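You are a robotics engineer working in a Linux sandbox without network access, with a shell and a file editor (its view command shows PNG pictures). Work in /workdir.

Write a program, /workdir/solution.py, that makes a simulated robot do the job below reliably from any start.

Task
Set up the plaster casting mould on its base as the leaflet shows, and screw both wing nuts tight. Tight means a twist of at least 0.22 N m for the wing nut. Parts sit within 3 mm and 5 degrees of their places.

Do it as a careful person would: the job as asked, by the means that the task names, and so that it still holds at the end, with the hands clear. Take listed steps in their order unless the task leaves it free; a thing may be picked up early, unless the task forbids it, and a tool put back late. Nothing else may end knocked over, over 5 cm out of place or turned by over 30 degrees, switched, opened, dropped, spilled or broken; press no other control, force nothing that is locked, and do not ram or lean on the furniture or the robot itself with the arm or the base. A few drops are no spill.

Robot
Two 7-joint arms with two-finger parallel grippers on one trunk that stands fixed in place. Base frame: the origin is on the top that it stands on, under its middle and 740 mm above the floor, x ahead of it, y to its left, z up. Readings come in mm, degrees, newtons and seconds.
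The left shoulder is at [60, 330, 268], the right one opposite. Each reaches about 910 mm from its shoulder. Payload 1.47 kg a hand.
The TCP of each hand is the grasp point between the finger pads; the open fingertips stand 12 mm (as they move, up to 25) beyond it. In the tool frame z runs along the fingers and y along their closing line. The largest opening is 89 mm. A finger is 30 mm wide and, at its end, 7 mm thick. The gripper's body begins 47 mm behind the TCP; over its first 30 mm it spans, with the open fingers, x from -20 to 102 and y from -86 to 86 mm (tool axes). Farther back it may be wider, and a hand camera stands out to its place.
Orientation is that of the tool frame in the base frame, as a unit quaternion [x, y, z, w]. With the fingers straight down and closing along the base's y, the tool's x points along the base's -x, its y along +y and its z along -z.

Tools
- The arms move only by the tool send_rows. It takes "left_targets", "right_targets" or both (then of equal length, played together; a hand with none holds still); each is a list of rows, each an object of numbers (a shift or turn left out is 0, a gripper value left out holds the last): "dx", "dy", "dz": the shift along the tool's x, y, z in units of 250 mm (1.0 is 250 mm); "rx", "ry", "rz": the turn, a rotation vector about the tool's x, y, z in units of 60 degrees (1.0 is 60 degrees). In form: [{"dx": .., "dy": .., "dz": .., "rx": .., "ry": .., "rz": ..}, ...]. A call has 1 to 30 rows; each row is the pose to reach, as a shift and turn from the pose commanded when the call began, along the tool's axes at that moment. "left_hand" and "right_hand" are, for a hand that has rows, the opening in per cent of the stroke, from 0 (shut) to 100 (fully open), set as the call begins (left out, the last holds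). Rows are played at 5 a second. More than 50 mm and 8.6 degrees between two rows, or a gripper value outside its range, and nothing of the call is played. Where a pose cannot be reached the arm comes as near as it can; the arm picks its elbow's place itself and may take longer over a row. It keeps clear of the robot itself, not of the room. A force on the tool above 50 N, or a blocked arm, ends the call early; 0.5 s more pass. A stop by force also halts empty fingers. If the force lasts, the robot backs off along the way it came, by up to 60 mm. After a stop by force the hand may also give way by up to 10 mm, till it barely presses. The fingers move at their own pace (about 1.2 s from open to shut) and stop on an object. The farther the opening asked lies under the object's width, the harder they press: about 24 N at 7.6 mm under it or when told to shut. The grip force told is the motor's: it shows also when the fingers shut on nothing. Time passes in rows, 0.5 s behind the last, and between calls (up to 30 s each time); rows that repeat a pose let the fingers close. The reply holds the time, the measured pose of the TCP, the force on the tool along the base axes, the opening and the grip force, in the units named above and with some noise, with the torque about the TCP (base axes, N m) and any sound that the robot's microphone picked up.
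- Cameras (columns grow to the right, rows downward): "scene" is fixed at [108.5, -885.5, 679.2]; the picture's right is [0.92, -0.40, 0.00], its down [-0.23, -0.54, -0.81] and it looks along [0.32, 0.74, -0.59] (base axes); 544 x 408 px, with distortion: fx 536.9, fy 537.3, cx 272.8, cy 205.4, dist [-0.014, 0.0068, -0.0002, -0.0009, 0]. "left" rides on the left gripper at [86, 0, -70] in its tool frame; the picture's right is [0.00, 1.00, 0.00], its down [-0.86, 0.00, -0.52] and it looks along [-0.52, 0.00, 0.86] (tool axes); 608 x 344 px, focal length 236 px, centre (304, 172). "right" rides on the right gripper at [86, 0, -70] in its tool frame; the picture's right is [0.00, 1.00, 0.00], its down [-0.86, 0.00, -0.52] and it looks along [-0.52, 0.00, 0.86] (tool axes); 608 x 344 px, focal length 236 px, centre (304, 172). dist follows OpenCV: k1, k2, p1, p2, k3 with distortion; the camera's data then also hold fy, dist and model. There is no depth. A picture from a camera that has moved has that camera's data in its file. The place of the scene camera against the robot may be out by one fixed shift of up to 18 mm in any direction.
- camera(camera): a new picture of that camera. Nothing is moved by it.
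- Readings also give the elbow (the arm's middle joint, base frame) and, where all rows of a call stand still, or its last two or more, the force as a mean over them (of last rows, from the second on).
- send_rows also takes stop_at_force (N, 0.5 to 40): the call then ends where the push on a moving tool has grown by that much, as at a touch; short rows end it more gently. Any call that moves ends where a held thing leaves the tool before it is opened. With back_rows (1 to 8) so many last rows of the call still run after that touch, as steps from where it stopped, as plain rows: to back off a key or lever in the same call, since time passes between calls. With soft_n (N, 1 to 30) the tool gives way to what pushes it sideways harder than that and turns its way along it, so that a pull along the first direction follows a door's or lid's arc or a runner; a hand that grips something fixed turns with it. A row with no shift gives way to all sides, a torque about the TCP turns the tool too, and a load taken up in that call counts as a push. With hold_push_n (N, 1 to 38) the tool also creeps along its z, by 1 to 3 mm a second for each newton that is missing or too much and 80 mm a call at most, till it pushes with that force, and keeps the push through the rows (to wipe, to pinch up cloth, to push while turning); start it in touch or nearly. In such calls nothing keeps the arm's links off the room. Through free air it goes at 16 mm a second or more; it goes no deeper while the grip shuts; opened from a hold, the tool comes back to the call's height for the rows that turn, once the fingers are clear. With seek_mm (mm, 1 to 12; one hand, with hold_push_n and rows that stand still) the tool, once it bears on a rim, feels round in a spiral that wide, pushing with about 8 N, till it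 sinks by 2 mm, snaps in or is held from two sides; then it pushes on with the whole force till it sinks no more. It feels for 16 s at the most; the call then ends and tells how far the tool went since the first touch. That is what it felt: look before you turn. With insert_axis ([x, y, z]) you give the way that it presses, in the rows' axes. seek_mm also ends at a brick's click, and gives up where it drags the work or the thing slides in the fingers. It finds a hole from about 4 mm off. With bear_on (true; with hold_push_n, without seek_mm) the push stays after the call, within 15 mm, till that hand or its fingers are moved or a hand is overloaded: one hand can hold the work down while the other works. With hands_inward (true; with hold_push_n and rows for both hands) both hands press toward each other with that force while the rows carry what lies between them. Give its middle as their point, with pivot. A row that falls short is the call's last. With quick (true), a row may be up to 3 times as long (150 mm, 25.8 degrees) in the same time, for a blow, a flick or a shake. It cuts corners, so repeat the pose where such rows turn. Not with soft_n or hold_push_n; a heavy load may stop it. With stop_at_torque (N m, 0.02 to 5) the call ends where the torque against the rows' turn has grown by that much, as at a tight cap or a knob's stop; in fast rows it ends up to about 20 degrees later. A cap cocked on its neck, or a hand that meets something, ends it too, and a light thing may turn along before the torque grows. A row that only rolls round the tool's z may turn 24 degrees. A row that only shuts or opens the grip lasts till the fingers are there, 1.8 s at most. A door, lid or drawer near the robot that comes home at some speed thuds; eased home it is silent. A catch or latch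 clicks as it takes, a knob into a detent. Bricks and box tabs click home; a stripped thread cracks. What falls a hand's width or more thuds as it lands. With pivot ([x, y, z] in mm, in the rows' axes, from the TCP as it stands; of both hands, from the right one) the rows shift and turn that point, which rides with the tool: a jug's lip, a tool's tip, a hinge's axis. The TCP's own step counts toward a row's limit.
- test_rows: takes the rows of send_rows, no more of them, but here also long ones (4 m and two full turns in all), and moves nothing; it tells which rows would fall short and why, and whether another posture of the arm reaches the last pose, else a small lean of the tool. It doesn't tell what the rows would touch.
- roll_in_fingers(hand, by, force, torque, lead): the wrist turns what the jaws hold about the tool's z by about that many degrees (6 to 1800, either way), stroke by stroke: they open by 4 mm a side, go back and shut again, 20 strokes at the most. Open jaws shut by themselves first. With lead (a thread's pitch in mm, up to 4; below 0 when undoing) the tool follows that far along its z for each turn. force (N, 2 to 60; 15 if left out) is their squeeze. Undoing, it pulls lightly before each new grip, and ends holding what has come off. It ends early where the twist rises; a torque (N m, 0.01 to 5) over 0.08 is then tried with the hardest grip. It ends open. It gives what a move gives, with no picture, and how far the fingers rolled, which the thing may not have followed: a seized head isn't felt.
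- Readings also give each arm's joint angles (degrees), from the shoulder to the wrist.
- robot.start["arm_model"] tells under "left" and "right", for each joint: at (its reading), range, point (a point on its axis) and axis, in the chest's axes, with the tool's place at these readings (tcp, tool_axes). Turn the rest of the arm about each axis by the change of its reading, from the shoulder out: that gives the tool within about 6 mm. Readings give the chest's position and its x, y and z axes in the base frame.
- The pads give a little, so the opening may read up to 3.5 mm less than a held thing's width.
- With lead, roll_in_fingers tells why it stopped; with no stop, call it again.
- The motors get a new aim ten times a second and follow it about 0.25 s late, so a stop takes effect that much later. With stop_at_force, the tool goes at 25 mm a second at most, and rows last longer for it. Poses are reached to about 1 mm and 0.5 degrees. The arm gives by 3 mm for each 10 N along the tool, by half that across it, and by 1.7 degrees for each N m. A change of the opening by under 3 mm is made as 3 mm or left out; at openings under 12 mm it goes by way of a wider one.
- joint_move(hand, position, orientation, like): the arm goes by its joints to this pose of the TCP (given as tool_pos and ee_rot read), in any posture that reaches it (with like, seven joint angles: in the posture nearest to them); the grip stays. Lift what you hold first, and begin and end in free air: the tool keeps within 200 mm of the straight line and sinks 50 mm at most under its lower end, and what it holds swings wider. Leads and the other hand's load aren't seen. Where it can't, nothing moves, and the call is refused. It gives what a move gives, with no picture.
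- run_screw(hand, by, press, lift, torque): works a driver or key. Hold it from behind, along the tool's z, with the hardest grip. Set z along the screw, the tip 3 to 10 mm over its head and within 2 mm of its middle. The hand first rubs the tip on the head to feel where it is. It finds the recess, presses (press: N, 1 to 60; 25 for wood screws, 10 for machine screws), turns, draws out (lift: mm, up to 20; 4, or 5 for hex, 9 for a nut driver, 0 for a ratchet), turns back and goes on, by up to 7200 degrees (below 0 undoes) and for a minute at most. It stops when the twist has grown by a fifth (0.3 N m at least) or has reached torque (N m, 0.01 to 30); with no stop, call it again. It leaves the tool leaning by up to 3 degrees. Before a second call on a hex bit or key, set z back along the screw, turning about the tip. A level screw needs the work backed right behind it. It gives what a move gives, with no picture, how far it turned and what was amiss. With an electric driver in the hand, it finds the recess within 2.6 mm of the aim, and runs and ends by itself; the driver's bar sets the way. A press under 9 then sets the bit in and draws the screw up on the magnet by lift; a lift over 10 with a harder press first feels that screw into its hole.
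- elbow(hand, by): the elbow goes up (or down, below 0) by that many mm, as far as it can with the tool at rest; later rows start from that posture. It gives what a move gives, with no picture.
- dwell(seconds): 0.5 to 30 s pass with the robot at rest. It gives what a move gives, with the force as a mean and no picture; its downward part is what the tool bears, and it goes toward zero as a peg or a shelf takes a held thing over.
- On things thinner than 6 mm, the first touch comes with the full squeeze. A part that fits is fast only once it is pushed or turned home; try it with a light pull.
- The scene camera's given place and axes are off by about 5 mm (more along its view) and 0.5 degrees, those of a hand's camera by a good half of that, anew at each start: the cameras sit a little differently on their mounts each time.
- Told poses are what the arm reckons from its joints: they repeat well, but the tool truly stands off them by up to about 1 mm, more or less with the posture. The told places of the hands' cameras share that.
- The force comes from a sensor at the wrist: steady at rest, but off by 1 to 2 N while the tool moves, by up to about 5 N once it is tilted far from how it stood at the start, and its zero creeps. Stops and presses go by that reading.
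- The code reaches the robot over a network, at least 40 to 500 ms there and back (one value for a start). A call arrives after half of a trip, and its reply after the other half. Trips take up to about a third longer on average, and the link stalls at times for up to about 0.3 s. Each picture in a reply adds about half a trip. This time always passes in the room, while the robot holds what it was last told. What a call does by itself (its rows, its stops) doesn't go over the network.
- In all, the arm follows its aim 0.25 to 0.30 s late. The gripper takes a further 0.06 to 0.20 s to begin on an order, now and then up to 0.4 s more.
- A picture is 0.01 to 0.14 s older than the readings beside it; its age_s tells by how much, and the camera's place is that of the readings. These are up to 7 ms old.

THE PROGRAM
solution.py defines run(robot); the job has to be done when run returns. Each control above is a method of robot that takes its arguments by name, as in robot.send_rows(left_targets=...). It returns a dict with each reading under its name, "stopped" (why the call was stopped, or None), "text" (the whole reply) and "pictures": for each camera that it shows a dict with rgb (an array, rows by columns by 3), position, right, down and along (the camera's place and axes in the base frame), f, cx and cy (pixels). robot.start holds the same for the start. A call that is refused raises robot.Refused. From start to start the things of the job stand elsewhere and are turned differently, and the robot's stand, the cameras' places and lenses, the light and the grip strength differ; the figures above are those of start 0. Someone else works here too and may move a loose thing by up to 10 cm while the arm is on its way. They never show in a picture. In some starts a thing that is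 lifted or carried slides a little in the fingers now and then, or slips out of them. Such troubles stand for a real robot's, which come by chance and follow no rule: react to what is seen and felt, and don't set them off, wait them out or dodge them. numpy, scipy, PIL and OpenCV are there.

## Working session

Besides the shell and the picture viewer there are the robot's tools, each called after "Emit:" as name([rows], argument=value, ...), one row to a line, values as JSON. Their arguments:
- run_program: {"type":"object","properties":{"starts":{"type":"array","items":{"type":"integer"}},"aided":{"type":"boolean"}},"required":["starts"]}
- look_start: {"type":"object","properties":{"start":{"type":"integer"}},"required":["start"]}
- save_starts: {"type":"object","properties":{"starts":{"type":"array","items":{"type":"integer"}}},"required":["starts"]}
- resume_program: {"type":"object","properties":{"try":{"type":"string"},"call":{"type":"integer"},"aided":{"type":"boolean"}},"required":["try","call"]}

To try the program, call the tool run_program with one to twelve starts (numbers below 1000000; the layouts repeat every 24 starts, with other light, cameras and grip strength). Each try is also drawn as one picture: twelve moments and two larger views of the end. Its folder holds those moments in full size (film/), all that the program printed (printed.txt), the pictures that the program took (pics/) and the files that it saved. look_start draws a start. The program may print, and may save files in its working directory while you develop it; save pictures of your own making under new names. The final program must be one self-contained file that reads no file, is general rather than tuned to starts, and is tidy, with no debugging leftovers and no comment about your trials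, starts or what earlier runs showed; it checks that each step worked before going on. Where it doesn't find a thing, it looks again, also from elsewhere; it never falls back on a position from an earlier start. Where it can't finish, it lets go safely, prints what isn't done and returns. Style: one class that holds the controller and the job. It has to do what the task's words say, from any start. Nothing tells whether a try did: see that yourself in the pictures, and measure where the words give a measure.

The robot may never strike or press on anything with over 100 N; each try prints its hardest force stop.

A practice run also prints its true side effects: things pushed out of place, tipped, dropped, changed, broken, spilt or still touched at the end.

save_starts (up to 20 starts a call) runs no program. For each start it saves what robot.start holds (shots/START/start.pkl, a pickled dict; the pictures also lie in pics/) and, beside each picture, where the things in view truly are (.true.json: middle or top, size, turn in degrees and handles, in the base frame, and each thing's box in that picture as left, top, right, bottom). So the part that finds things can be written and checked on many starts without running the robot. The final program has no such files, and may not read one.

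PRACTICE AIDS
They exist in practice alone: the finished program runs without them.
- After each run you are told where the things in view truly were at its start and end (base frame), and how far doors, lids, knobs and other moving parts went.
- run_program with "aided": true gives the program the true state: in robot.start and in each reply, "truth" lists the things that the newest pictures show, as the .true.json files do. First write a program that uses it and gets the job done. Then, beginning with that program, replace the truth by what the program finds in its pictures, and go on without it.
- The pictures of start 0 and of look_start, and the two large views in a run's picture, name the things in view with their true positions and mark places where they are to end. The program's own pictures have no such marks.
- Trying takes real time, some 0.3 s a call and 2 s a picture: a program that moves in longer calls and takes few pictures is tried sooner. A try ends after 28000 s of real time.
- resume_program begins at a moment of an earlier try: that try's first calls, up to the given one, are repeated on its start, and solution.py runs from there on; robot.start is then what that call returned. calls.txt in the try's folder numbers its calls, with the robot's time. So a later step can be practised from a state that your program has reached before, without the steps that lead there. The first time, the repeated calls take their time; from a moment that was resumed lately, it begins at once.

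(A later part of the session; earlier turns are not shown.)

```bash
cd /workdir; cat src/arm.py; sed -n 1,330p src/job.py
```

```text
# ---------------------------------------------------------------- the arms

HANDS = ("left", "right")
DOWN = turn(Y, 180)
POSTURE_SEEDS = ((0, 0, 70), (40, 0, 70), (-40, 0, 70), (0, 100, 40), (0, -100, 40))


def make_arm(start, hand):
    model = start["arm_model"][hand]
    chest, tool = shift(*start["chest position"]), shift(*model["tcp"])
    chest[:3, :3], tool[:3, :3] = np.transpose(start["chest axes"]), np.transpose(model["tool_axes"])
    return Record(points=carry(chest, model["point"]), axes=unit(np.array(model["axis"]) @ chest[:3, :3].T),
                  at=np.array(model["at"]), limits=np.array(model["range"]), tool=chest @ tool)


def chain(arm, angles):
    """For each row of joint angles: a point on each joint's axis, the axes, and the tool's pose."""
    pose, points, axes = np.tile(np.eye(4), (len(angles), 1, 1)), [], []
    for point, axis, change in zip(arm.points, arm.axes, (angles - arm.at).T):
        points.append(pose[:, :3, :3] @ point + pose[:, :3, 3])
        axes.append(pose[:, :3, :3] @ axis)
        pose[:, :3, :3] = pose[:, :3, :3] @ Rotation.from_rotvec(np.outer(np.radians(change), axis)).as_matrix()
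        pose[:, :3, 3] = points[-1] - pose[:, :3, :3] @ point
    return np.stack(points, 1), np.stack(axes, 1), pose @ arm.tool


def solve_joints(arm, tools, angles):
    """Joint angles for the tool poses, with the third joint kept as it is, and how strained each posture is."""
    for _ in range(22):
        points, axes, reached = chain(arm, angles)
        twist = Rotation.from_matrix(tools[:, :3, :3] @ reached[:, :3, :3].transpose(0, 2, 1)).as_rotvec()
        miss = np.c_[(tools - reached)[:, :3, 3] / 300, twist]
        slopes = np.concatenate([np.cross(axes, reached[:, None, :3, 3] - points) / 300, axes], 2)
        slopes[:, 2] = 0
        step = (slopes @ np.linalg.solve(slopes.transpose(0, 2, 1) @ slopes + 0.002 * np.eye(6), miss[..., None]))[..., 0]
        angles = angles + np.degrees(step) * 0.5 / np.maximum(abs(step).max(1, keepdims=True), 0.5)
    angles = wrap(angles + [0, 0, 0, -90, 0, 0, 0]) + [0, 0, 0, 90, 0, 0, 0]
    spare = np.c_[arm.limits[:, 1] - angles, angles - arm.limits[:, 0], (angles[:, 3] - 40) / 2, abs(angles[:, 5]) - 6]
    spare[:, 3] += 7 - abs(angles[:, 2]) / 10  # the arm folds this much further by swinging its elbow aside
    strain = (np.clip(1 - spare / 14, 0, None) ** 2).sum(1) * 5 + abs(angles[:, 2]) / 20 + abs(angles[:, 4]) / 200
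    return angles, np.where((length(miss) < 0.01) & (spare.min(1) > 2.5), strain, np.inf)


def postures(arm, *stages):
    """The easiest posture for each list of tool poses, of which each stage is reached from the one before."""
    stages = [np.repeat(tools, len(POSTURE_SEEDS), 0) for tools in stages]
    wrists = stages[0][:, :3, 3] - 220 * stages[0][:, :3, 2] - arm.points[0]
    angles = np.tile([0.0, 0, 0, 110, 0, 0, 0], (len(wrists), 1))
    angles[:, [2, 4, 5]] = np.tile(POSTURE_SEEDS, (len(wrists) // len(POSTURE_SEEDS), 1))
    angles[:, 0] = np.degrees(np.arctan2(wrists[:, 1], wrists[:, 0])) * np.sign(arm.axes[0, 2]) - 0.7 * angles[:, 2]
    _, axes, reached = chain(arm, angles)
    sine = (np.cross(reached[:, :3, 1], stages[0][:, :3, 1]) * axes[:, 6]).sum(1)
    angles[:, 6] = np.degrees(np.arctan2(sine, (reached[:, :3, 1] * stages[0][:, :3, 1]).sum(1)))
    total = 0.0
    for number, tools in enumerate(stages):
        solved, strain = solve_joints(arm, tools, angles)
        total = total + strain + np.where((number > 0) & (abs(solved - angles).max(1) > 60), np.inf, 0)
        angles = solved
    best = total.reshape(-1, len(POSTURE_SEEDS)).argmin(1) + np.arange(0, len(total), len(POSTURE_SEEDS))
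    return angles[best], total[best]


# ---------------------------------------------------------------- how each kind of part is gripped and where it goes

def grips_across(width, tips, offsets, tilts=(0, 20, -20, 35, -35), frame=np.eye(4), cost=0.0):
    """Grips from above that close along the frame's y, with the fingertips down to that height in it.

    A hand that leans far has its camera on the upper side."""
    return [Record(pose=frame @ shift(x, 0, tips + 16 * abs(np.sin(np.radians(tilt)))) @ turn(Y, tilt) @ turn(Z, flip)
                   @ DOWN @ shift(z=-fingertip(width)), width=width, cost=cost + abs(x) / 8 + abs(tilt) / 5)
            for x in offsets for tilt in tilts for flip in (0, 180) if tilt * (flip - 90) >= -20 * 90]


def make_kind(name, shape, colour, sure, count=1, **more):
    """sure: the least match that counts as seeing it; entry: how far above its seat it can first touch;
    slack: how far above its seat it may be let go; wide: how far outward it keeps on the way down; peck: its search step."""
    usual = dict(rests=[np.eye(4)], top_colour=colour, turns=(0, 180), slack=2.0, wide=0.0, peck=1.0)
    return Record(name=name, shape=shape, colour=colour, sure=sure, count=count, **{**usual, **more})


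NUT_LYING, NUT_LEANING = shift(z=8) @ turn(X, 90), shift(z=4) @ turn(X, 30)
NUT_TIPS = [grip for tilt in (0, 20, -20, 30, -30, 45, -45) for grip in grips_across(
    36, 0.3, [-17 - np.clip(0.5 * tilt, -12, 12) + 2 * bool(tilt)], [tilt], inverse(NUT_LYING) @ turn(Z, 90))]
BOARD = dict(rests=[shift(z=RACK_FLOOR)], top_colour="varnish")
SILICONE = dict(grips=grips_across(47, 2, [0, 25, -25]) + grips_across(47, 8, [0, 25, -25], cost=2.0),
                entry=7.0, slack=4.5, peck=1.8)

FOOT = make_kind("base", BASE, "wood", 0.66)
PINK = make_kind("pink mould", MOULD, "pink", 0.72, **SILICONE)
BLUE = make_kind("blue mould", MOULD, "blue", 0.72, **SILICONE)
LONG = make_kind("long board", LONG_BOARD, "brown", 0.6, 3, grips=grips_across(9, 29, [0, 25, -25, 45, -45], (0, 20, -20)),
                 entry=24.0, wide=2.5, **BOARD)
END = make_kind("end board", END_BOARD, "brown", 0.6, 2, grips=grips_across(9, 24, [0, 29, -29], (0, 20, -20)),
                entry=44.0, wide=1.0, peck=1.3, **BOARD)
BLOCK = make_kind("clamp", CLAMP, "yellow", 0.6, 2, grips=grips_across(24, 34, [6]), entry=70.0, turns=(0,))
WING_NUT = make_kind("wing nut", NUT, "steel", 0.66, 2, grips=grips_across(16, 2, [0], [0]), entry=10.0, slack=4.0,
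                     turns=range(0, 360, 30), rests=[NUT_LYING, np.eye(4)])
KINDS = (PINK, BLUE, LONG, END, BLOCK, WING_NUT)

THREAD_TOP, PITCH, TIGHT, SWEEP, PAST_WINGS = 78.0, 1.0, 0.36, 240, 46
PECKS = sorted(grid(range(2, -3, -1), range(-2, 3)), key=lambda step: length(step * (1, 1.1)))[:13]
WORK_AREA = ((0, -680), (620, 400))
TRAVEL_HEIGHT = 210.0
PARKING = {"left": shift(300, 400, 330) @ turn(Z, 180) @ DOWN, "right": shift(285, -720, 330) @ turn(Z, 120) @ DOWN}
SURVEY = {"left": ((440, 140, 180), (200, 170, 90), (280, -80, 220)),
          "right": ((240, -200, 150), (440, -250, 180), (330, -440, 110))}


def raised(pose, height=TRAVEL_HEIGHT):
    return shift(z=height - pose[2, 3]) @ pose


def around(pose, reach):
    return pose[:2, 3] - reach, pose[:2, 3] + reach


def apart(shape, one, other):
    """How far the shape's corners move between the two poses."""
    return length(carry(one, shape.corners) - carry(other, shape.corners)).max()


def variants(kind, pose):
    return [pose @ turn(Z, degrees) for degrees in kind.turns]


class MouldSetter:
    """A setback in any step raises RuntimeError; the step is then begun anew from what the cameras show."""

    def __init__(self, robot):
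        self.robot = robot
        self.reading = robot.start
        self.arms = {hand: make_arm(robot.start, hand) for hand in HANDS}
        self.body = {hand: [(POLE, np.eye(4))] + [(OWN_COLUMN if side == hand else OTHER_ARM, shift(*arm.points[0, :2]))
                                                  for side, arm in self.arms.items()] for hand in HANDS}
        self.aim = {hand: self.tool(hand) for hand in HANDS}
        self.camera = {hand: inverse(self.tool(hand)) @ told_pose(robot.start["pictures"][hand]) for hand in HANDS}
        self.misfit = {hand: np.eye(4) for hand in HANDS}
        self.bench = {}
        self.parked = set()
        self.base = Record(kind=FOOT, pose=None, seat=None)
        self.parts = [Record(kind=kind, pose=None, seat=None) for kind in KINDS for _ in range(kind.count)]
        self.fixtures = []
        self.overview = []
        self.load = None
        self.setbacks = Counter()

    # ------------------------------------------------------------ moving

    def tool(self, hand):
        pose = shift(*self.reading[hand + "_tool_pos"])
        pose[:3, :3] = Rotation.from_quat(self.reading[hand + "_ee_rot"]).as_matrix()
        return pose

    def gap(self, hand):
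        return self.reading[hand + "_finger_gap"]

    def play(self, hand, steps, gap=None, **options):
        """Plays nudges from the present aim as rows; tells whether the hand got to the last."""
        steps = np.array(steps, float)
        rows = [dict(zip(("dx", "dy", "dz", "rx", "ry", "rz"), (step / np.repeat([250, 60], 3)).tolist())) for step in steps]
        if gap is not None:
            options[hand + "_hand"] = float(np.clip(100 * gap / FULL_GAP, 0, 100))
        start = self.aim[hand]
        self.reading = self.robot.send_rows(**{hand + "_targets": rows}, **options)
        self.parked.discard(hand)
        way = steps[-1:]
        if self.reading["stopped"]:
            way = np.linspace(np.vstack([0 * steps[0], steps[:-1]]), steps, 100).reshape(-1, 6)
        got = (inverse(start) @ self.tool(hand))
        twists = Rotation.from_rotvec(way[:, 3:], degrees=True).inv() * Rotation.from_matrix(got[:3, :3])
        misses = np.hypot(length(way[:, :3] - got[:3, 3]), 2 * np.degrees(twists.magnitude()))
        followed = misses.min() < 4 and "hold_push_n" not in options
        self.aim[hand] = start @ nudge(way[misses.argmin()]) if followed else self.tool(hand)
        return not self.reading["stopped"] and misses.min() < 4

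    def move(self, hand, goal, pace=30.0, **options):
        """Goes straight to the goal, by pace mm a row."""
        way = step_of(inverse(self.aim[hand]) @ goal)
        count = int(np.clip(np.ceil(max(length(way[:3]) / pace, length(way[3:]) / 8)), 1, 30))
        return self.play(hand, np.linspace(way / count, way, count), **options)

    def feel(self, hand, goal, pace=30.0, force=6.0):
        """Goes to the goal or to the first touch; tells how far above the goal the hand ends."""
        self.move(hand, goal, pace, stop_at_force=force)
        return self.tool(hand)[2, 3] - goal[2, 3]

    def approach(self, hand, goal):
        if self.feel(hand, goal) > 3 or length(self.tool(hand)[:3, 3] - goal[:3, 3]) > 4:
            raise RuntimeError("something is in the hand's way")

    def set_gap(self, hand, gap):
        if abs(self.gap(hand) - gap) > 1.5:
            self.play(hand, [np.zeros(6)], gap=gap)

    def rise(self, hand):
        if self.aim[hand][2, 3] < TRAVEL_HEIGHT - 10:
            self.move(hand, raised(self.aim[hand]))

    def swing(self, hand, goal, angles):
        """Goes by the joints to the goal, through the free air above all things."""
        self.rise(hand)
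        try:
            self.reading = self.robot.joint_move(
                hand=hand, position=goal[:3, 3].tolist(), like=angles.tolist(),
                orientation=Rotation.from_matrix(goal[:3, :3]).as_quat().tolist())
        except self.robot.Refused:
            return False
        self.parked.discard(hand)
        self.aim[hand] = self.tool(hand) if self.reading["stopped"] else goal
        return not self.reading["stopped"]

    def park(self, hand):
        if hand not in self.parked and self.swing(hand, PARKING[hand], postures(self.arms[hand], PARKING[hand][None])[0][0]):
            self.parked.add(hand)

    def travel(self, hand, goal, angles):
        self.park(HANDS[hand == "left"])
        arrived = self.swing(hand, goal, angles)
        self.setbacks[hand] += not arrived
        return arrived

    # ------------------------------------------------------------ looking

    def picture(self, hand):
        picture = self.robot.camera(camera=hand)["pictures"][hand]
        if hand not in self.bench:
            self.bench[hand] = bench_colour([picture, self.robot.start["pictures"][hand]])
        view = make_view(picture, self.bench[hand], self.camera[hand], self.misfit[hand], self.gap(hand))
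        view.hand = hand
        return view

    def look_at(self, hand, point, yaw, distance, lean=20.0):
        """A picture of the point, taken with the hand turned as nearly to the yaw as the arm allows."""
        sight = carry(self.camera[hand] @ turn(X, 8), distance * Z)
        changes = np.array([0, 20, -20, 40, -40, 70, -70, 110, -110, 180])
        tools = np.array([shift(*point) @ turn(Z, yaw + change) @ DOWN @ turn(Y, lean) @ shift(*-sight) for change in changes])
        angles, strain = postures(self.arms[hand], tools)
        for best in np.argsort(strain + abs(changes) / 10):
            room = min(clearance(hand_shape(FULL_GAP), tools[best], self.fixtures, 60) - 50,
                       clearance(hand_shape(FULL_GAP), tools[best], self.body[hand]))
            if np.isfinite(strain[best]) and room > 0 and self.travel(hand, tools[best], angles[best]):
                return [self.picture(hand)]
        return []

    def survey(self, turned=0):
        views = []
        for hand in HANDS:
            self.set_gap(hand, FULL_GAP)
            views += [view for x, y, yaw in SURVEY[hand] for view in self.look_at(hand, (x, y, 0), yaw + turned, 400)]
        return views

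    def obstacles(self, without=None):
        """The shapes and poses of all that is known to stand on the bench."""
        things = [thing for thing in [self.base, *self.parts] if thing.pose is not None]
        found = [(thing.kind.shape, thing.pose) for thing in things if thing is not without]
        return found + [(STUDS, thing.pose) for thing in things if thing is self.base] + self.fixtures

    def find(self, part, views, area):
        """The pose in the area that the views bear out best for the part, where nothing else stands; or None."""
        kind, others = part.kind, self.obstacles(part)
        solid = [] if part is self.base else others
        guesses = [pose for rest in kind.rests for pose in propose(views, kind, rest, area, 2 + 3 * kind.count)]
        guesses = [pose for pose in guesses if clearance(kind.shape, pose, solid, 0, "core") > -1.5]
        guesses = sorted(guesses, key=lambda pose: -judge(views, kind, [pose], others)[0])[:3]
        poses = [locate_resting(views, kind, pose, others) for pose in [part.pose, *guesses] if pose is not None]
        scores = np.array([judge(views, kind, [pose], others)[0] for pose in poses])
        self.note("find", part, poses, scores)
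        seen = scores > kind.sure
        if part.pose is not None:
            seen[0], scores[0] = scores[0] > kind.sure - 0.22, scores[0] + 0.06
        return poses[np.argmax(scores * seen)] if seen.any() else None

    def follow(self, part, views):
        """Finds the part again in the newest view; tells whether it is to be seen there."""
        kind, before, others = part.kind, part.pose, self.obstacles(part)
        found = self.find(part, views[-1:], around(before, 150))
        if found is None:
            return False
        found = min([found @ turn(Z, yaw) for yaw in kind.turns if yaw % 180 == 0], key=partial(apart, kind.shape, before))
        kept = refine(views, kind, before, level_frame(kind, before), leeway(kind, before), others)[0]
        better = judge(views[-1:], kind, [found], others)[0] - judge(views[-1:], kind, [kept], others)[0]
        part.pose = found if better > 0.04 else kept
        self.note("follow", part, better)
        for other in self.parts:
            if other.seat is not None:
                other.pose = self.base.pose @ other.seat
        return True

    def search(self, part):
        """Looks for a lost part: from two sides where it was last, then over the whole bench."""
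        last, part.pose = part.pose, None
        if last is not None:
            hand = HANDS[int(last[1, 3] < 0)]
            self.set_gap(hand, FULL_GAP)
            views = [view for yaw in (130, 230) for view in self.look_at(hand, (*last[:2, 3], 0), yaw, 330)]
            part.pose = self.find(part, views, around(last, 200))
        for turned in (0, 50):
            if part.pose is None:
                part.pose = self.find(part, self.survey(turned), WORK_AREA)
        if part.pose is None:
            raise RuntimeError(f"the {part.kind.name} is not to be seen")

    def take_stock(self):
        """Finds all things, and learns from the fingers and the base how each hand's camera truly sits."""
        self.overview = self.survey()
        views = {hand: [view for view in self.overview if view.hand == hand] for hand in HANDS}
        for hand in HANDS:
            self.misfit[hand] = calibrate(views[hand], (14, 12, 8, 5, 3, 2))
        self.fixtures = [(LEAFLET, pose) for pose in find_leaflets(self.overview)]
        self.base.pose = self.find(self.base, self.overview, WORK_AREA)
        if self.base.pose is None:
            self.search(self.base)
        for hand in HANDS[::-1]:
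            for yaw in (90, 180, 270):
                views[hand] += self.look_at(hand, carry(self.base.pose, 10 * Z), heading(self.base.pose) + yaw, 250, 10)
            self.misfit[hand] = calibrate(views[hand], (4, 3, 2, 2, 1.5, 1.5), self.base)
        for part in self.parts:
            part.pose = self.find(part, self.overview, WORK_AREA)
        self.fixtures += [(RACK, raised(part.pose, 0)) for part in self.parts
                          if part.kind in (LONG, END) and part.pose is not None]

    # ------------------------------------------------------------ planning

    def ease(self, hand, tools, gaps, without, sweep=0):
        """For each tool pose: the posture above it, the best of its gaps, and a cost that is infinite if it is out."""
        tools = np.array(tools)
        stages = [tools @ turn(Z, degrees) for degrees in range(sweep, -1, -40)]
        angles, costs = postures(self.arms[hand], *stages, np.array([raised(tool) for tool in tools]))
        others, best_gaps = self.obstacles(without), [choice[-1] for choice in gaps]
        for number in np.flatnonzero(np.isfinite(costs)):
            room = min(clearance(hand_shape(gaps[number][0]), stage[number], self.body[hand]) for stage in stages)
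            costs[number] += 3 - room / 10 if room > 0 else np.inf
            tightness = []
            for rank, gap in enumerate(gaps[number]):
                room = clearance(hand_shape(gap), tools[number], others, 12)
                above = carry(tools[number], hand_shape(gap).corners)[:, 2].min() > -2
                tightness.append(rank + 24 / (room + 2) if room > 0.5 and above else np.inf)
                if room >= 8:
                    break
            best_gaps[number] = gaps[number][np.argmin(tightness)]
            costs[number] += min(tightness)
        return angles, best_gaps, costs

    def ways(self, part, sources, goals, grips, sweep=0):
        """All ways to carry the part from one of the source poses to one of the goal poses, the easiest first."""
        found = []
        for hand in HANDS:
            _, _, put_costs = self.ease(hand, [shift(z=part.kind.slack) @ goal @ grip.pose for grip in grips for goal in goals],
                                        [[grip.width + 4] for grip in grips for _ in goals], part, sweep)
            for grip, costs in zip(grips, put_costs.reshape(len(grips), -1)):
                if np.isfinite(costs).any():
                    found += [Record(part=part, hand=hand, grip=grip, source=source, goals=costs, sweep=sweep)
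                              for source in range(len(sources))]
        for hand in HANDS:
            mine = [way for way in found if way.hand == hand]
            takes = self.ease(hand, [sources[way.source] @ way.grip.pose for way in mine],
                              [[way.grip.width + more for more in (22, 13, 7)] for way in mine], part) if mine else ()
            for way, way.angles, way.gap, cost in zip(mine, *takes):
                way.cost = cost + way.grip.cost + way.goals.min() + (hand in self.parked)
                way.cost += 3 * self.setbacks[hand, id(way.grip)] + 2 * self.setbacks[hand]
        return sorted((way for way in found if np.isfinite(way.cost)), key=lambda way: way.cost)

    def free_spots(self, part, count=8):
        """Places on the bare bench, clear of all things and within reach of both hands if possible."""
        corner, size = np.array([100, -450]), np.array([200, 380])
        bare = np.uint8(plan_map(self.overview, "bench", 0, corner, size) > 0.45)
        room = cv2.distanceTransform(np.pad(cv2.medianBlur(bare, 5), 1), cv2.DIST_L2, 5)[1:-1, 1:-1] * MAP_CELL
        places = grid(*map(np.arange, room.shape))[:, ::-1] * MAP_CELL + corner
        merit = np.minimum(room.ravel() - part.kind.shape.radius, 40) - length(places - (330, 0)) / 12
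        merit[room.ravel() < part.kind.shape.radius + 8] = -np.inf
        ring, spots = make_shape([post(0, part.kind.shape.radius, (0, 30))], 8.0), []
        while len(spots) < count and np.isfinite(merit.max()):
            spot = shift(*places[merit.argmax()])
            merit[length(places - spot[:2, 3]) < 45] = -np.inf
            if clearance(ring, spot, self.obstacles(part)) > 8:
                spots.append(spot)
        return spots

    # ------------------------------------------------------------ taking and putting

    def take(self, way):
        """Takes the part up that way, unless it turns out to be elsewhere; tells whether it did."""
        hand, part, grip = way.hand, way.part, way.grip

        def target():
            return unrolled(part.kind, part.pose) @ grip.pose

        self.set_gap(hand, way.gap)
        if not self.travel(hand, raised(target()), way.angles):
            self.setbacks[hand, id(grip)] += 1
```

```bash
cd /workdir; sed -n 330,620p src/job.py; cat src/dev.py src/main.py build.py sh.sh; cat t38.py
```

```text
            self.setbacks[hand, id(grip)] += 1
            return False
        views, planned = [], target()
        for height in (TRAVEL_HEIGHT, carry(part.pose, part.kind.shape.corners)[:, 2].max() + 45):
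            if views:
                self.approach(hand, raised(target(), height))
            views.append(self.picture(hand))
            if not self.follow(part, views):
                self.search(part)
                return False
            if apart(FINGER_ENDS, target(), planned) > 15:
                return False
        self.setbacks[hand, id(grip)] += 1
        self.approach(hand, raised(target(), self.aim[hand][2, 3]))
        if self.feel(hand, target(), 3.0, 5.0) > 2.0:
            raise RuntimeError(f"the fingers don't get down beside the {part.kind.name}")
        self.set_gap(hand, 0)
        if not -4 < self.gap(hand) - grip.width < 2.5:
            self.set_gap(hand, way.gap)
            raise RuntimeError(f"the grip on the {part.kind.name} failed")
        slid = (inverse(self.tool(hand)) @ target())[:3, 3] * (1, 0, 1)
        self.load = Record(hand=hand, part=part, width=grip.width, source=unrolled(part.kind, part.pose),
                           held=shift(*slid) @ inverse(grip.pose))
        self.rise(hand)
        self.check_load()
        return True

    def check_load(self):
        load = self.load
        if self.gap(load.hand) < load.width - 5:
            self.load = None
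            load.part.pose = raised(self.tool(load.hand), 0)
            self.search(load.part)
            raise RuntimeError(f"the {load.part.kind.name} slipped out of the fingers")

    def look_at_load(self):
        """Takes a picture and finds in it how the load now sits between the fingers."""
        load = self.load
        self.check_load()
        view = self.picture(load.hand)
        load.part.pose = locate_held(view, load.part.kind, view.tool @ load.held, load.width)
        self.note("held", load, view)
        load.held = inverse(view.tool) @ load.part.pose
        view.blockers.append((load.part.kind.shape, load.part.pose))
        return view

    def carry_to(self, goals, sweep=0):
        """Brings the load over the goal that is easiest to reach; tells which that is."""
        load = self.load
        tools = [shift(z=load.part.kind.slack) @ goal @ inverse(load.held) for goal in goals]
        angles, _, costs = self.ease(load.hand, tools, [[load.width + 4]] * len(goals), load.part, sweep)
        for best in np.argsort(costs)[:3]:
            arrived = np.isfinite(costs[best]) and self.travel(load.hand, raised(tools[best]), angles[best])
            self.check_load()
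            if arrived:
                return best
        raise RuntimeError(f"the {load.part.kind.name} can't be brought to its place")

    def let_go(self):
        """Opens the fingers as far as there is room for them, up to a little more than is needed."""
        load, self.load = self.load, None
        others = self.obstacles(load.part)
        roomy = clearance(hand_shape(load.width + 14), self.tool(load.hand), others) > 1
        self.set_gap(load.hand, load.width + (14 if roomy else 5))

    def set_down(self, goals):
        """Puts the load down in one of the goal poses."""
        load = self.load
        goal = goals[self.carry_to(goals)]
        for height in (60, 25):
            self.look_at_load()
            self.approach(load.hand, shift(z=height) @ goal @ inverse(load.held))
        self.check_load()
        self.feel(load.hand, shift(z=-4) @ goal @ inverse(load.held), 1.5, 3.0)
        self.let_go()
        load.part.pose = goal
        self.rise(load.hand)

    def press_home(self, above, wide):
        """Lowers the load to above(0), keeping wide at first; tells how far above its seat it ends."""
        hand, kind = self.load.hand, self.load.part.kind
        short = self.feel(hand, above(8, wide), 2.0, 5.0) + 8 if wide else 0
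        if short < 10:
            if wide:
                self.move(hand, above(8))
            short = self.feel(hand, above(-1.5), 2.0, 5.0) - 1.5
        self.note("peck", self.load, short)
        if kind.slack < short < kind.entry - 8:
            short = self.feel(hand, above(-4), 2.0, 12.0) - 4
            self.note("firm", self.load, short)
        if kind.slack < short < min(kind.entry - 8, 10):
            circle = [[1.3 * np.cos(angle), 1.3 * np.sin(angle), 0, 0, 0, 0] for angle in np.arange(12) * np.pi / 4]
            self.play(hand, circle + [np.zeros(6)] * 2, hold_push_n=5.0, insert_axis=(-self.aim[hand][2, :3]).tolist())
            short = self.tool(hand)[2, 3] - above(0)[2, 3]
            self.note("wiggle", self.load, short)
        self.check_load()
        return short

    def insert(self, seat, sweep=0):
        """Lowers the load into its seat on the base, feeling around where it doesn't go in at once; tells its seat."""
        load, kind = self.load, self.load.part.kind
        outward = turn(Z, np.degrees(np.arctan2(seat[1, 3], seat[0, 3])) if seat[:2, 3].any() else 90)
        wide = kind.wide * seat[:2, 3].any()

        def above(height, out=0.0, peck=(0, 0)):
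            offset = carry(outward, (kind.peck * peck[0] + out, kind.peck * peck[1], height))
            return self.base.pose @ shift(*offset) @ seat @ inverse(load.held)

        def watch():
            views[1:] = [self.look_at_load()]
            before = self.base.pose
            if not self.follow(self.base, views):
                raise RuntimeError("the base is not to be seen")
            return apart(BASE, self.base.pose, before) < 12

        for _ in range(3):
            seat, views = variants(kind, seat)[self.carry_to(variants(kind, self.base.pose @ seat), sweep)], []
            if not watch():
                continue
            self.approach(load.hand, above(max(kind.entry + 12, 32)))
            for peck in PECKS:
                if not watch():
                    break
                self.approach(load.hand, above(kind.entry + 3, wide, peck))
                short = self.press_home(partial(above, peck=peck), wide)
                if short <= kind.slack:
                    if kind.shape is MOULD:
                        self.move(load.hand, shift(*carry(self.base.pose @ outward, 1.5 * X) - self.base.pose[:3, 3]) @ self.aim[load.hand])
                    return seat
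                self.move(load.hand, shift(z=kind.entry + 8 - short) @ self.aim[load.hand])
            else:
                break
        raise RuntimeError(f"the {kind.name} doesn't go into its place")

    def sits(self, part, seat, views):
        """Tells whether the views show the part in that seat; if not, its pose is set to what they show."""
        kind, wanted = part.kind, self.base.pose @ seat
        ranges = span(6, 1), span(3, 1), np.arange(0, 9, 2), [0], [0], [0]
        pose, sharp = locate(views, kind, wanted, level_frame(kind, wanted), ranges, (3, 3, 2, 0.5, 1, 1), self.obstacles(part))
        self.note("confirm", part, inverse(wanted) @ pose, sharp)
        good = sharp > 0.2 and apart(kind.shape, pose, wanted) < 3.5
        part.seat, part.pose = (seat, wanted) if good else (None, pose)
        return good

    def relay(self, part, goals, sweep):
        """Lays the part where a grip is to be had that brings it to its goals; a lying nut is stood up there."""
        lying = lying_nut(part.kind, part.pose)
        spots = [spot @ turn(Z, yaw) for spot in self.free_spots(part) for yaw in range(0, 360, 45)]
        onward = np.full(len(spots), np.inf)
        for way in self.ways(part, spots, goals, part.kind.grips, sweep) if spots else ():
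            onward[way.source] = min(onward[way.source], way.cost)
        spots = [spot for spot, cost in zip(spots, onward) if cost < onward.min() + 6]
        for rest, grips in ((NUT_LEANING, NUT_TIPS), (NUT_LYING, NUT_TIPS)) if lying else ((np.eye(4), part.kind.grips),):
            lays = [spot @ rest for spot in spots]
            for way in self.ways(part, [unrolled(part.kind, part.pose)], lays, grips)[:1] if lays else ():
                if self.take(way):
                    self.set_down(lays)
                    if rest is NUT_LEANING:
                        part.pose = part.pose @ inverse(rest) @ shift(y=6)
                return
        raise RuntimeError(f"no grip on the {part.kind.name} is within reach")

    def fetch(self, kind, seat, sweep=0):
        """Takes up a loose part of that kind, with a grip that can bring it to the seat."""
        loose = [part for part in self.parts if part.kind is kind and part.seat is None]
        if all(part.pose is None for part in loose):
            self.search(loose[0])
        loose = [part for part in loose if part.pose is not None]
        for _ in range(6):
            goals = variants(kind, self.base.pose @ seat)
            ways = [way for part in loose if part.pose[2, 2] > 0.7 for way in self.ways(part, [part.pose], goals, kind.grips, sweep)]
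            if not ways:
                self.relay(loose[0], goals, sweep)
            elif self.take(min(ways, key=lambda way: way.cost)):
                return
        raise RuntimeError(f"no grip brings the {kind.name} to its place")

    def place(self, kind, seat):
        self.fetch(kind, seat)
        hand, part = self.load.hand, self.load.part
        seat = self.insert(seat)
        self.let_go()
        self.move(hand, shift(z=60) @ self.aim[hand])
        views, part.pose = [self.picture(hand)], self.base.pose @ seat
        self.follow(self.base, views)
        if not self.sits(part, seat, views):
            raise RuntimeError(f"the {kind.name} doesn't sit in its place")

    # ------------------------------------------------------------ the wing nuts

    def twist(self, hand):
        """The torque that the hand feels about the upright, as a mean of several readings."""
        readings = []
        for _ in range(4):
            self.reading = self.robot.dwell(seconds=0.5)
            readings.append(self.reading[hand + "_wrist_torque"][2])
        self.note("twist", hand, np.array(readings))
        return np.mean(readings)

    def roll(self, hand, degrees, pace=22.5, sink=0.0, **options):
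        count = int(np.ceil(abs(degrees) / pace))
        return self.play(hand, np.linspace(0, [0, 0, sink, 0, 0, degrees], count + 1)[1:], **options)

    def roll_back(self, hand, start):
        """Opens the fingers past the wings and goes back round to the pose from which strokes begin."""
        self.set_gap(hand, PAST_WINGS)
        way = step_of(inverse(self.aim[hand]) @ start)
        way[3:] = 0, 0, wrap(heading(self.aim[hand]) - heading(start) + 120) - 120
        self.play(hand, np.linspace(0, way, 10)[1:])
        self.move(hand, start)

    def screw(self, kind, seat):
        self.fetch(kind, seat, SWEEP)
        hand, nut = self.load.hand, self.load.part
        seat = self.insert(seat, SWEEP)
        start = self.base.pose @ seat @ kind.grips[0].pose
        start = min((start, start @ turn(Z, 180)), key=partial(apart, NUT, self.aim[hand]))
        self.load = None
        for stroke in range(5):
            self.roll(hand, 180, 12, hold_push_n=4.0)
            self.note("started", hand)
            caught = stroke > 0 and self.feel(hand, shift(z=5) @ self.aim[hand], 1.0, 3.0) < -1
            self.note("pulled", hand)
            self.roll_back(hand, start)
            idle = self.twist(hand)
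            self.set_gap(hand, 0)
            if caught:
                break
        start = shift(z=-PITCH) @ start
        for stroke in range(20):
            seated = not self.roll(hand, 180, sink=PITCH / 2, stop_at_torque=0.12)
            self.note("stroke", hand)
            if seated:
                break
            start = raised(start, max(start[2, 3] - PITCH / 2, CLAMP_TOP + 2.5 + fingertip(16)))
            self.roll_back(hand, start)
            self.set_gap(hand, 0)
        for _ in range(30):
            twist = self.twist(hand) - idle
            self.note("fine", hand)
            if twist > TIGHT:
                break
            self.roll(hand, np.clip((TIGHT - twist) * 40, 3, 8), 4)
        self.set_gap(hand, PAST_WINGS)
        self.rise(hand)
        nut.seat = raised(seat, CLAMP_TOP)
        nut.pose = self.base.pose @ nut.seat

    # ------------------------------------------------------------ the job

    def steps(self):
        """The leaflet's steps: what goes where on the base."""
        near = -np.sign(self.base.pose[0, 1])
        ends = [turn(Z, yaw) for yaw in (0, 180)]
        return [(self.place, BLUE, shift(0, -29 * near, BASE_TOP)), (self.place, PINK, shift(0, 29 * near, BASE_TOP)),
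                *[(self.place, LONG, shift(0, y, GROOVE_FLOOR)) for y in (0, GROOVE_Y, -GROOVE_Y)],
                *[(self.place, END, end @ shift(-NOTCH_X, 0, BASE_TOP) @ turn(Z, 90)) for end in ends],
                *[(self.place, BLOCK, end @ shift(-STUD_X, 0, BASE_TOP)) for end in ends],
                *[(self.screw, WING_NUT, end @ shift(-STUD_X, 0, THREAD_TOP)) for end in ends]]

    def persist(self, action, *arguments):
        self.setbacks.clear()
        for attempt in range(4):
            try:
                return action(*arguments)
            except (RuntimeError, self.robot.Refused) as setback:
                print("Setback:", setback)
                if self.load:
                    self.set_down([self.load.source])
                for hand in HANDS:
                    self.rise(hand)
        raise RuntimeError("given up")

    def do_job(self):
        self.take_stock()
        for action, kind, seat in self.steps():
            self.persist(action, kind, seat)
        for hand in HANDS:
            self.park(hand)

    def note(self, *what):
        pass


def run(robot):
    MouldSetter(robot).do_job()


# ================= development hooks
import pickle as _pk, time as _time, sys as _sys
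np.set_printoptions(precision=2, suppress=True, linewidth=200)
class Tap:
    """records every call and reply"""
    def __init__(s, robot):
        s.r = robot; s.start = robot.start; s.Refused = robot.Refused; s.f = open('log.pkl', 'wb'); s.n = 0; s.truth = robot.start.get('truth')
        s.dump(('start', {}, robot.start))
    def dump(s, rec):
        name, kw, rep = rec
        if isinstance(rep, dict) and rep.get('pictures'):
            rep = dict(rep, pictures={c: dict(p, rgb=cv2.imencode('.png', p['rgb'])[1]) for c, p in rep['pictures'].items()})
        _pk.dump((name, kw, rep), s.f); s.f.flush()
    def __getattr__(s, name):
        def call(**kw):
            try: rep = getattr(s.r, name)(**kw)
            except s.Refused as e:
                print('   REFUSED', name, e); s.dump((name, kw, str(e))); raise
            if name != 'test_rows': s.n += 1
            s.dump((name, kw, rep))
            if name == 'camera': s.truth = rep.get('truth')
            odd = [l for l in rep['text'].split('\n') if not l.startswith(('left_', 'right_', 'chest', 't:', 'left joints', 'right joints'))
                   and 'changed by as much' not in l and 'grew by the amount' not in l] if name != 'camera' else []
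            if odd: print('   #%d t=%s' % (s.n, rep.get('t')), name, [o[:230] for o in odd])
            return rep
        return call
def _ps(T): return np.r_[T[:3,3],heading(T)].round(1)
class Dev(MouldSetter):
    def note(s, what, *a):
        n='#%d'%s.robot.n
        if what=='find':
            part,poses,scores=a
            o=np.argsort(scores)[::-1][:3]
            s.lastfind='%s %s'%(part.kind.name,np.array(scores)[o])
            if _sys._getframe(2).f_code.co_name!='follow' or not len(o) or max(scores)<part.kind.sure:
                print(n,'find',part.kind.name,'; '.join('%s tilt%.0f %.2f'%(_ps(poses[i]),np.degrees(np.arccos(np.clip(poses[i][2,2],-1,1))),scores[i]) for i in o[:1]),np.array(scores)[o[1:]])
        elif what=='held':
            load,view=a
            print(n,'held',step_of(inverse(view.tool)@load.part.pose@inverse(load.held)).round(1))
        elif what=='follow': print(n,'   follow',_ps(a[0].pose),'%.2f'%a[1],s.lastfind)
        elif what in('peck','firm','wiggle'): print(n,what,'short %.1f'%a[1],s.reading[a[0].hand+'_wrist_force'])
        elif what=='confirm': print(n,'CONFIRM',a[0].kind.name,step_of(a[1]).round(1),'q%.2f'%a[2],'t',s.reading['t'])
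        elif what=='twist': print(n,'twist',a[1])
        else: print(n,what,_ps(s.tool(a[0])),s.reading[a[0]+'_wrist_force'],s.reading[a[0]+'_wrist_torque'],s.gap(a[0]))
    def take(s,way):
        print('TAKE',way.part.kind.name,way.hand,'grip',step_of(way.grip.pose@DOWN).round(),'gap',way.gap,'cost %.1f'%way.cost)
        return MouldSetter.take(s,way)
def run(robot):
    t0=_time.time()
    job = Dev(Tap(robot))
    out=_sys.stdout; _sys.stdout=open('log.txt','w',buffering=1)
    try: job.do_job()
    except Exception:
        import traceback; traceback.print_exc(file=_sys.stdout); print('CRASH',file=out)
    _sys.stdout=out
    print('END t',job.reading['t'],'real',round(_time.time()-t0),'cpu',round(_time.process_time()),'setbacks',open('log.txt').read().count('Setback'))
import sys
parts=['vis','arm','job']+sys.argv[1:]
open('solution.py','w').write(''.join(open(f'src/{p}.py').read() for p in parts))
#!/bin/bash
# compact log
grep -v -E "follow|^#[0-9]+ find|^  File|^    |Traceback" runs/$1/log.txt | grep -v -E "held \[( *-?0\.[0-9 ]?)+\]" | sed -E 's/ +/ /g; s/\[-?[0-9.]+, -?[0-9.]+, -?[0-9.]+\]$//; s/ grip \[/ [/; s/ t [0-9.]+$//' | cut -c1-150 | awk '{ if ($0 ~ /^TAKE/) printf "\n%s", $0; else printf " | %s", $0 } END {print ""}' | sed -E 's/ short//g; s/CONFIRM [a-z ]+/OK/g' | cut -c1-${2:-700}
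from lg import *
for run in sorted(glob.glob('runs/01[45]_*')+glob.glob('runs/025*'))[int(sys.argv[1])::2]:
    log=load(run)[:45]; job,V=views_of(log); V=V[:12]; B=calib(job,V)
    t=[p for n,p in all_truth(V) if n=='base'][0]
    res=[]
    for h in HANDS:
        e,w,*_=map(np.concatenate,zip(*(finger_equations(v,3) for v in V if v.hand==h)))
        res.append('%.2f/%.2f'%(np.sqrt((e*e*w).sum()/w.sum()),w.mean()))
    print(run[5:],(ps(B['left'])-ps(t))[:3].round(1),(ps(B['right'])-ps(t))[:3].round(1),'dyaw %.2f'%wrap(heading(B['left'])-heading(B['right'])),*[step_of(job.misfit[h]).round(1) for h in HANDS],*res)
```

```bash
cd /workdir; cat lg.py; cat t35.py; cat t9.py; ls runs | tail -20
```

```text
import pickle,time,json,glob,sys,os
exec(open('src/vis.py').read()+open('src/arm.py').read()+open('src/job.py').read())
np.set_printoptions(precision=2,suppress=True,linewidth=200)
def load(run):
    out=[]; f=open(os.path.join(run if '/' in run else 'runs/'+run,'log.pkl'),'rb')
    while True:
        try: name,kw,rep=pickle.load(f)
        except EOFError: return out
        if isinstance(rep,dict) and rep.get('pictures'):
            for p in rep['pictures'].values(): p['rgb']=cv2.imdecode(p['rgb'],1)
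        out.append((name,kw,rep))
class Fake:
    class Refused(Exception): pass
    def __init__(s,log): s.log=log; s.i=1; s.start=log[0][2]; s.n=0; s.truth=s.start.get('truth')
    def __getattr__(s,name):
        def call(**kw):
            n,k,rep=s.log[s.i]; s.i+=1; s.n+=1
            assert n==name,(n,name,s.i)
            if isinstance(rep,str): raise s.Refused(rep)
            if name=='camera': s.truth=rep.get('truth')
            return rep
        return call
def views_of(log,misfit=None):
    job=MouldSetter(Fake(log)); out=[]; last=log[0][2]
    for i,(n,kw,rep) in enumerate(log):
        if n=='camera':
            h=kw['camera']
            if h not in job.bench: job.bench[h]=bench_colour([rep['pictures'][h],log[0][2]['pictures'][h]])
            v=make_view(rep['pictures'][h],job.bench[h],job.camera[h],(misfit or job.misfit)[h],last[h+'_finger_gap']); v.hand=h; v.truth=rep.get('truth'); v.i=i; v.n=sum(not isinstance(r[2],str) for r in log[1:i+1]); out.append(v)
        elif isinstance(rep,dict) and 'left_finger_gap' in rep: last=rep
    return job,out
def draw(view,items=(),scale=3,crop=True,pad=20,gamma=1.2,size=None,blockers=()):
    im=np.clip(255*(view.rgb[...,::-1]/255)**(1/gamma),0,255).astype(np.uint8)
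    P=[]
    for shape,pose in items:
        p,a,o,*_=edges_in_view(view,shape,pose,blockers)
        P.append((project(view,carry(pose,p)),o))
    lo=np.array([0,0]);hi=np.array(im.shape[1::-1])
    if crop and P:
        allp=np.vstack([p for p,o in P])
        if len(allp): lo=np.maximum(allp.min(0)-pad,0).astype(int); hi=np.minimum(allp.max(0)+pad,hi).astype(int)
    if size: scale=min(size[0]/(hi-lo)[0],size[1]/(hi-lo)[1])
    im=cv2.resize(im[lo[1]:hi[1],lo[0]:hi[0]],None,fx=scale,fy=scale,interpolation=cv2.INTER_CUBIC)
    for p,o in P:
        for q,k in zip(p,o):
            c=((q-lo+0.5)*scale-0.5); cv2.circle(im,(int(round(c[0])),int(round(c[1]))),1 if scale>2 else 0,(255,255,0) if k else (255,0,255),-1)
    if size:
        out=np.zeros((size[1],size[0],3),np.uint8); h,w=min(im.shape[0],size[1]),min(im.shape[1],size[0]); out[:h,:w]=im[:h,:w]; im=out
    return im
def tile(ims,cols,out='v/a.png',labels=None):
    ims=[i.copy() for i in ims]
    if labels:
        for i,l in zip(ims,labels): cv2.putText(i,str(l),(3,12),0,0.42,(0,255,255),1)
    while len(ims)%cols: ims.append(ims[0]*0)
    cv2.imwrite(out,np.vstack([np.hstack(ims[i:i+cols]) for i in range(0,len(ims),cols)]))
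def ps(T): return np.r_[T[:3,3],heading(T)]

TNAME={'mould base':'base','pink bead mould':'pink','blue dentil mould':'blue','long board':'long','end board':'end','clamp block':'clamp','wing nut':'nut','mould leaflet':'leaflet'}
def true_pose(t):
    n=TNAME.get(t['name']); c=t['centre']; z=t['foot_top_z'][0]
    T=shift(c[0],c[1],z)@turn(Z,t['yaw'])
    if n=='clamp': T=T@shift(-16)
    if n=='nut' and t['tilt']>80: T=T@shift(0,10,8)@turn(X,90)
    return n,T
def all_truth(V):
    d={}
    for v in V:
        for t in v.truth or []: d[(t['name'],tuple(t['centre']))]=t
    return [true_pose(t) for t in d.values() if t['name'] in TNAME]

def calib(job,V,verbose=False):
    for h in HANDS:
        job.misfit[h]=calibrate([v for v in V[:6] if v.hand==h],(14, 12, 8, 5, 3, 2))
    for v in V: v.pose=v.told@job.misfit[v.hand]
    p=locate_resting(V[:6],FOOT,propose(V[:6],FOOT,np.eye(4),((0,-680),(620,400)),1)[0],())
    for h in HANDS:
        job.misfit[h]=calibrate([v for v in V[:12] if v.hand==h],(4, 3, 2, 2, 1.5, 1.5),Record(kind=FOOT,pose=p))
    for v in V: v.pose=v.told@job.misfit[v.hand]
    return {h:p for h in HANDS}

def fat(d): return Record(**dict(d,maps={},tones=[np.float32(t) for t in d['tones']],rgb=np.float32(d['rgb']),light=np.float32(d['rgb'])**GAMMA,clear=np.float32(d['clear'])))
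KN={k.name:k for k in KINDS}
def dataset(which,pat='*'):
    for f in sorted(glob.glob('data/%s.pkl'%pat)):
        for row in pickle.load(open(f,'rb'))[which]:
            yield tuple(fat(x) if isinstance(x,dict) and 'rgb' in x else KN[x] if i==1 else x for i,x in enumerate(row))

def staged(run):
    """a job after take_stock, cached"""
    log=load(run); job,V=views_of(log); job.overview=V[:6]; f='data/stock_%s.pk'%os.path.basename(run)
    if not os.path.exists(f):
        calib(job,V)
        job.fixtures=[(LEAFLET,p) for p in find_leaflets(V[:6])]
        job.base.pose=job.find(job.base,V[:6],WORK_AREA)
        for part in job.parts: part.pose=job.find(part,V[:6],WORK_AREA)
        pickle.dump((job.misfit,[p for s,p in job.fixtures],job.base.pose,[p.pose for p in job.parts]),open(f,'wb'))
    job.misfit,leaf,job.base.pose,P=pickle.load(open(f,'rb'))
    for v in V: v.pose=v.told@job.misfit[v.hand]
    for p,q in zip(job.parts,P): p.pose=q
    job.fixtures=[(LEAFLET,p) for p in leaf]+[(RACK, raised(p.pose, 0)) for p in job.parts if p.kind in (LONG, END) and p.pose is not None]
    return job,V
from lg import *
def trace(run,a,b,hand):
    n=0
    for name,kw,rep in load(run)[1:]:
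        if isinstance(rep,str): continue
        n+=1
        if a<=n<=b:
            if name=='camera': print(n,'cam',[(t['name'],t['centre'],t['yaw'],t['tilt']) for t in rep['truth'] if 'nut' in t['name']])
            else:
                R=Rotation.from_quat(rep[hand+'_ee_rot']).as_matrix()
                print(n,name,rep[hand+'_tool_pos'],'tilt %.0f camx_z %.2f'%(np.degrees(np.arccos(-R[2,2])),R[2,0]),rep[hand+'_finger_gap'],rep[hand+'_wrist_force'],rep['stopped'])
if __name__=='__main__': trace(sys.argv[1],int(sys.argv[2]),int(sys.argv[3]),sys.argv[4])
from lg import *
def true_job(s):
    r=[r for r in glob.glob('runs/01[45]_*') if int(r.split('start')[1])%24==s]
    if r: return staged(r[0])[0]
    job,V=staged('014_start0'); T={}
    for f in glob.glob('shots/%d/pics/*.true.json'%s):
        d=json.load(open(f)); d=d if isinstance(d,list) else d.get('things',d)
        for t in d: T[(t['name'],tuple(t['centre']))]=t
    P=[true_pose(t) for t in T.values() if t['name'] in TNAME]
    K={'pink':PINK,'blue':BLUE,'long':LONG,'end':END,'clamp':BLOCK,'nut':WING_NUT}
    job.parts=[Record(kind=K[n],pose=p,seat=None) for n,p in P if n in K]
    job.base.pose=[p for n,p in P if n=='base'][0]
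    y=np.mean([p[1,3] for n,p in P if n=='long'])
    job.fixtures=[(LEAFLET,shift(527,y))]+[(RACK, raised(p.pose, 0)) for p in job.parts if p.kind in (LONG, END)]
    return job
for s in map(int,sys.argv[1:]):
    job=true_job(s); job.parts=[p for p in job.parts if p.pose is not None]; t0=time.time(); print(s,end=': ')
    for act,kind,seat in job.steps():
        goals=variants(kind,job.base.pose@seat); sweep=SWEEP*(kind is WING_NUT)
        loose=[p for p in job.parts if p.kind is kind and p.seat is None]
        if not loose: continue
        ways=[w for p in loose if p.pose[2,2]>.7 for w in job.ways(p,[p.pose],goals,kind.grips,sweep)]
        def show(w): 
            g=w.grip.pose if kind is not WING_NUT else NUT_LYING@w.grip.pose
            print('%s%s x%.0f t%.0f c%.0f'%(kind.name[0],w.hand[0].upper(),g[0,3]+fingertip(w.grip.width)*g[0,2],np.degrees(np.arccos(-g[2,2])),w.cost),end=' | '); return True
        if ways:
            w=min(ways,key=lambda w:w.cost); part=w.part; show(w)
        else:
            part=loose[0]; print('~',end='')
            job.take=show
            job.set_down=lambda l: print('z%.0f'%l[0][2,3],end=' ')
            try: job.relay(part,goals,sweep)
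            except RuntimeError as e: print('FAIL',e,end=' ')
        part.seat=seat; part.pose=job.base.pose@seat
    print('%.0fs'%(time.time()-t0))
015_start42
015_start43
015_start44
015_start46
016_start12
017_start1
017_start12
017_start5
017_start8
018_start1
019_start12
020_start1
021_start5
022_start5
023_start5
024_start46
025_start1
025_start12
025_start5
025_start8
```

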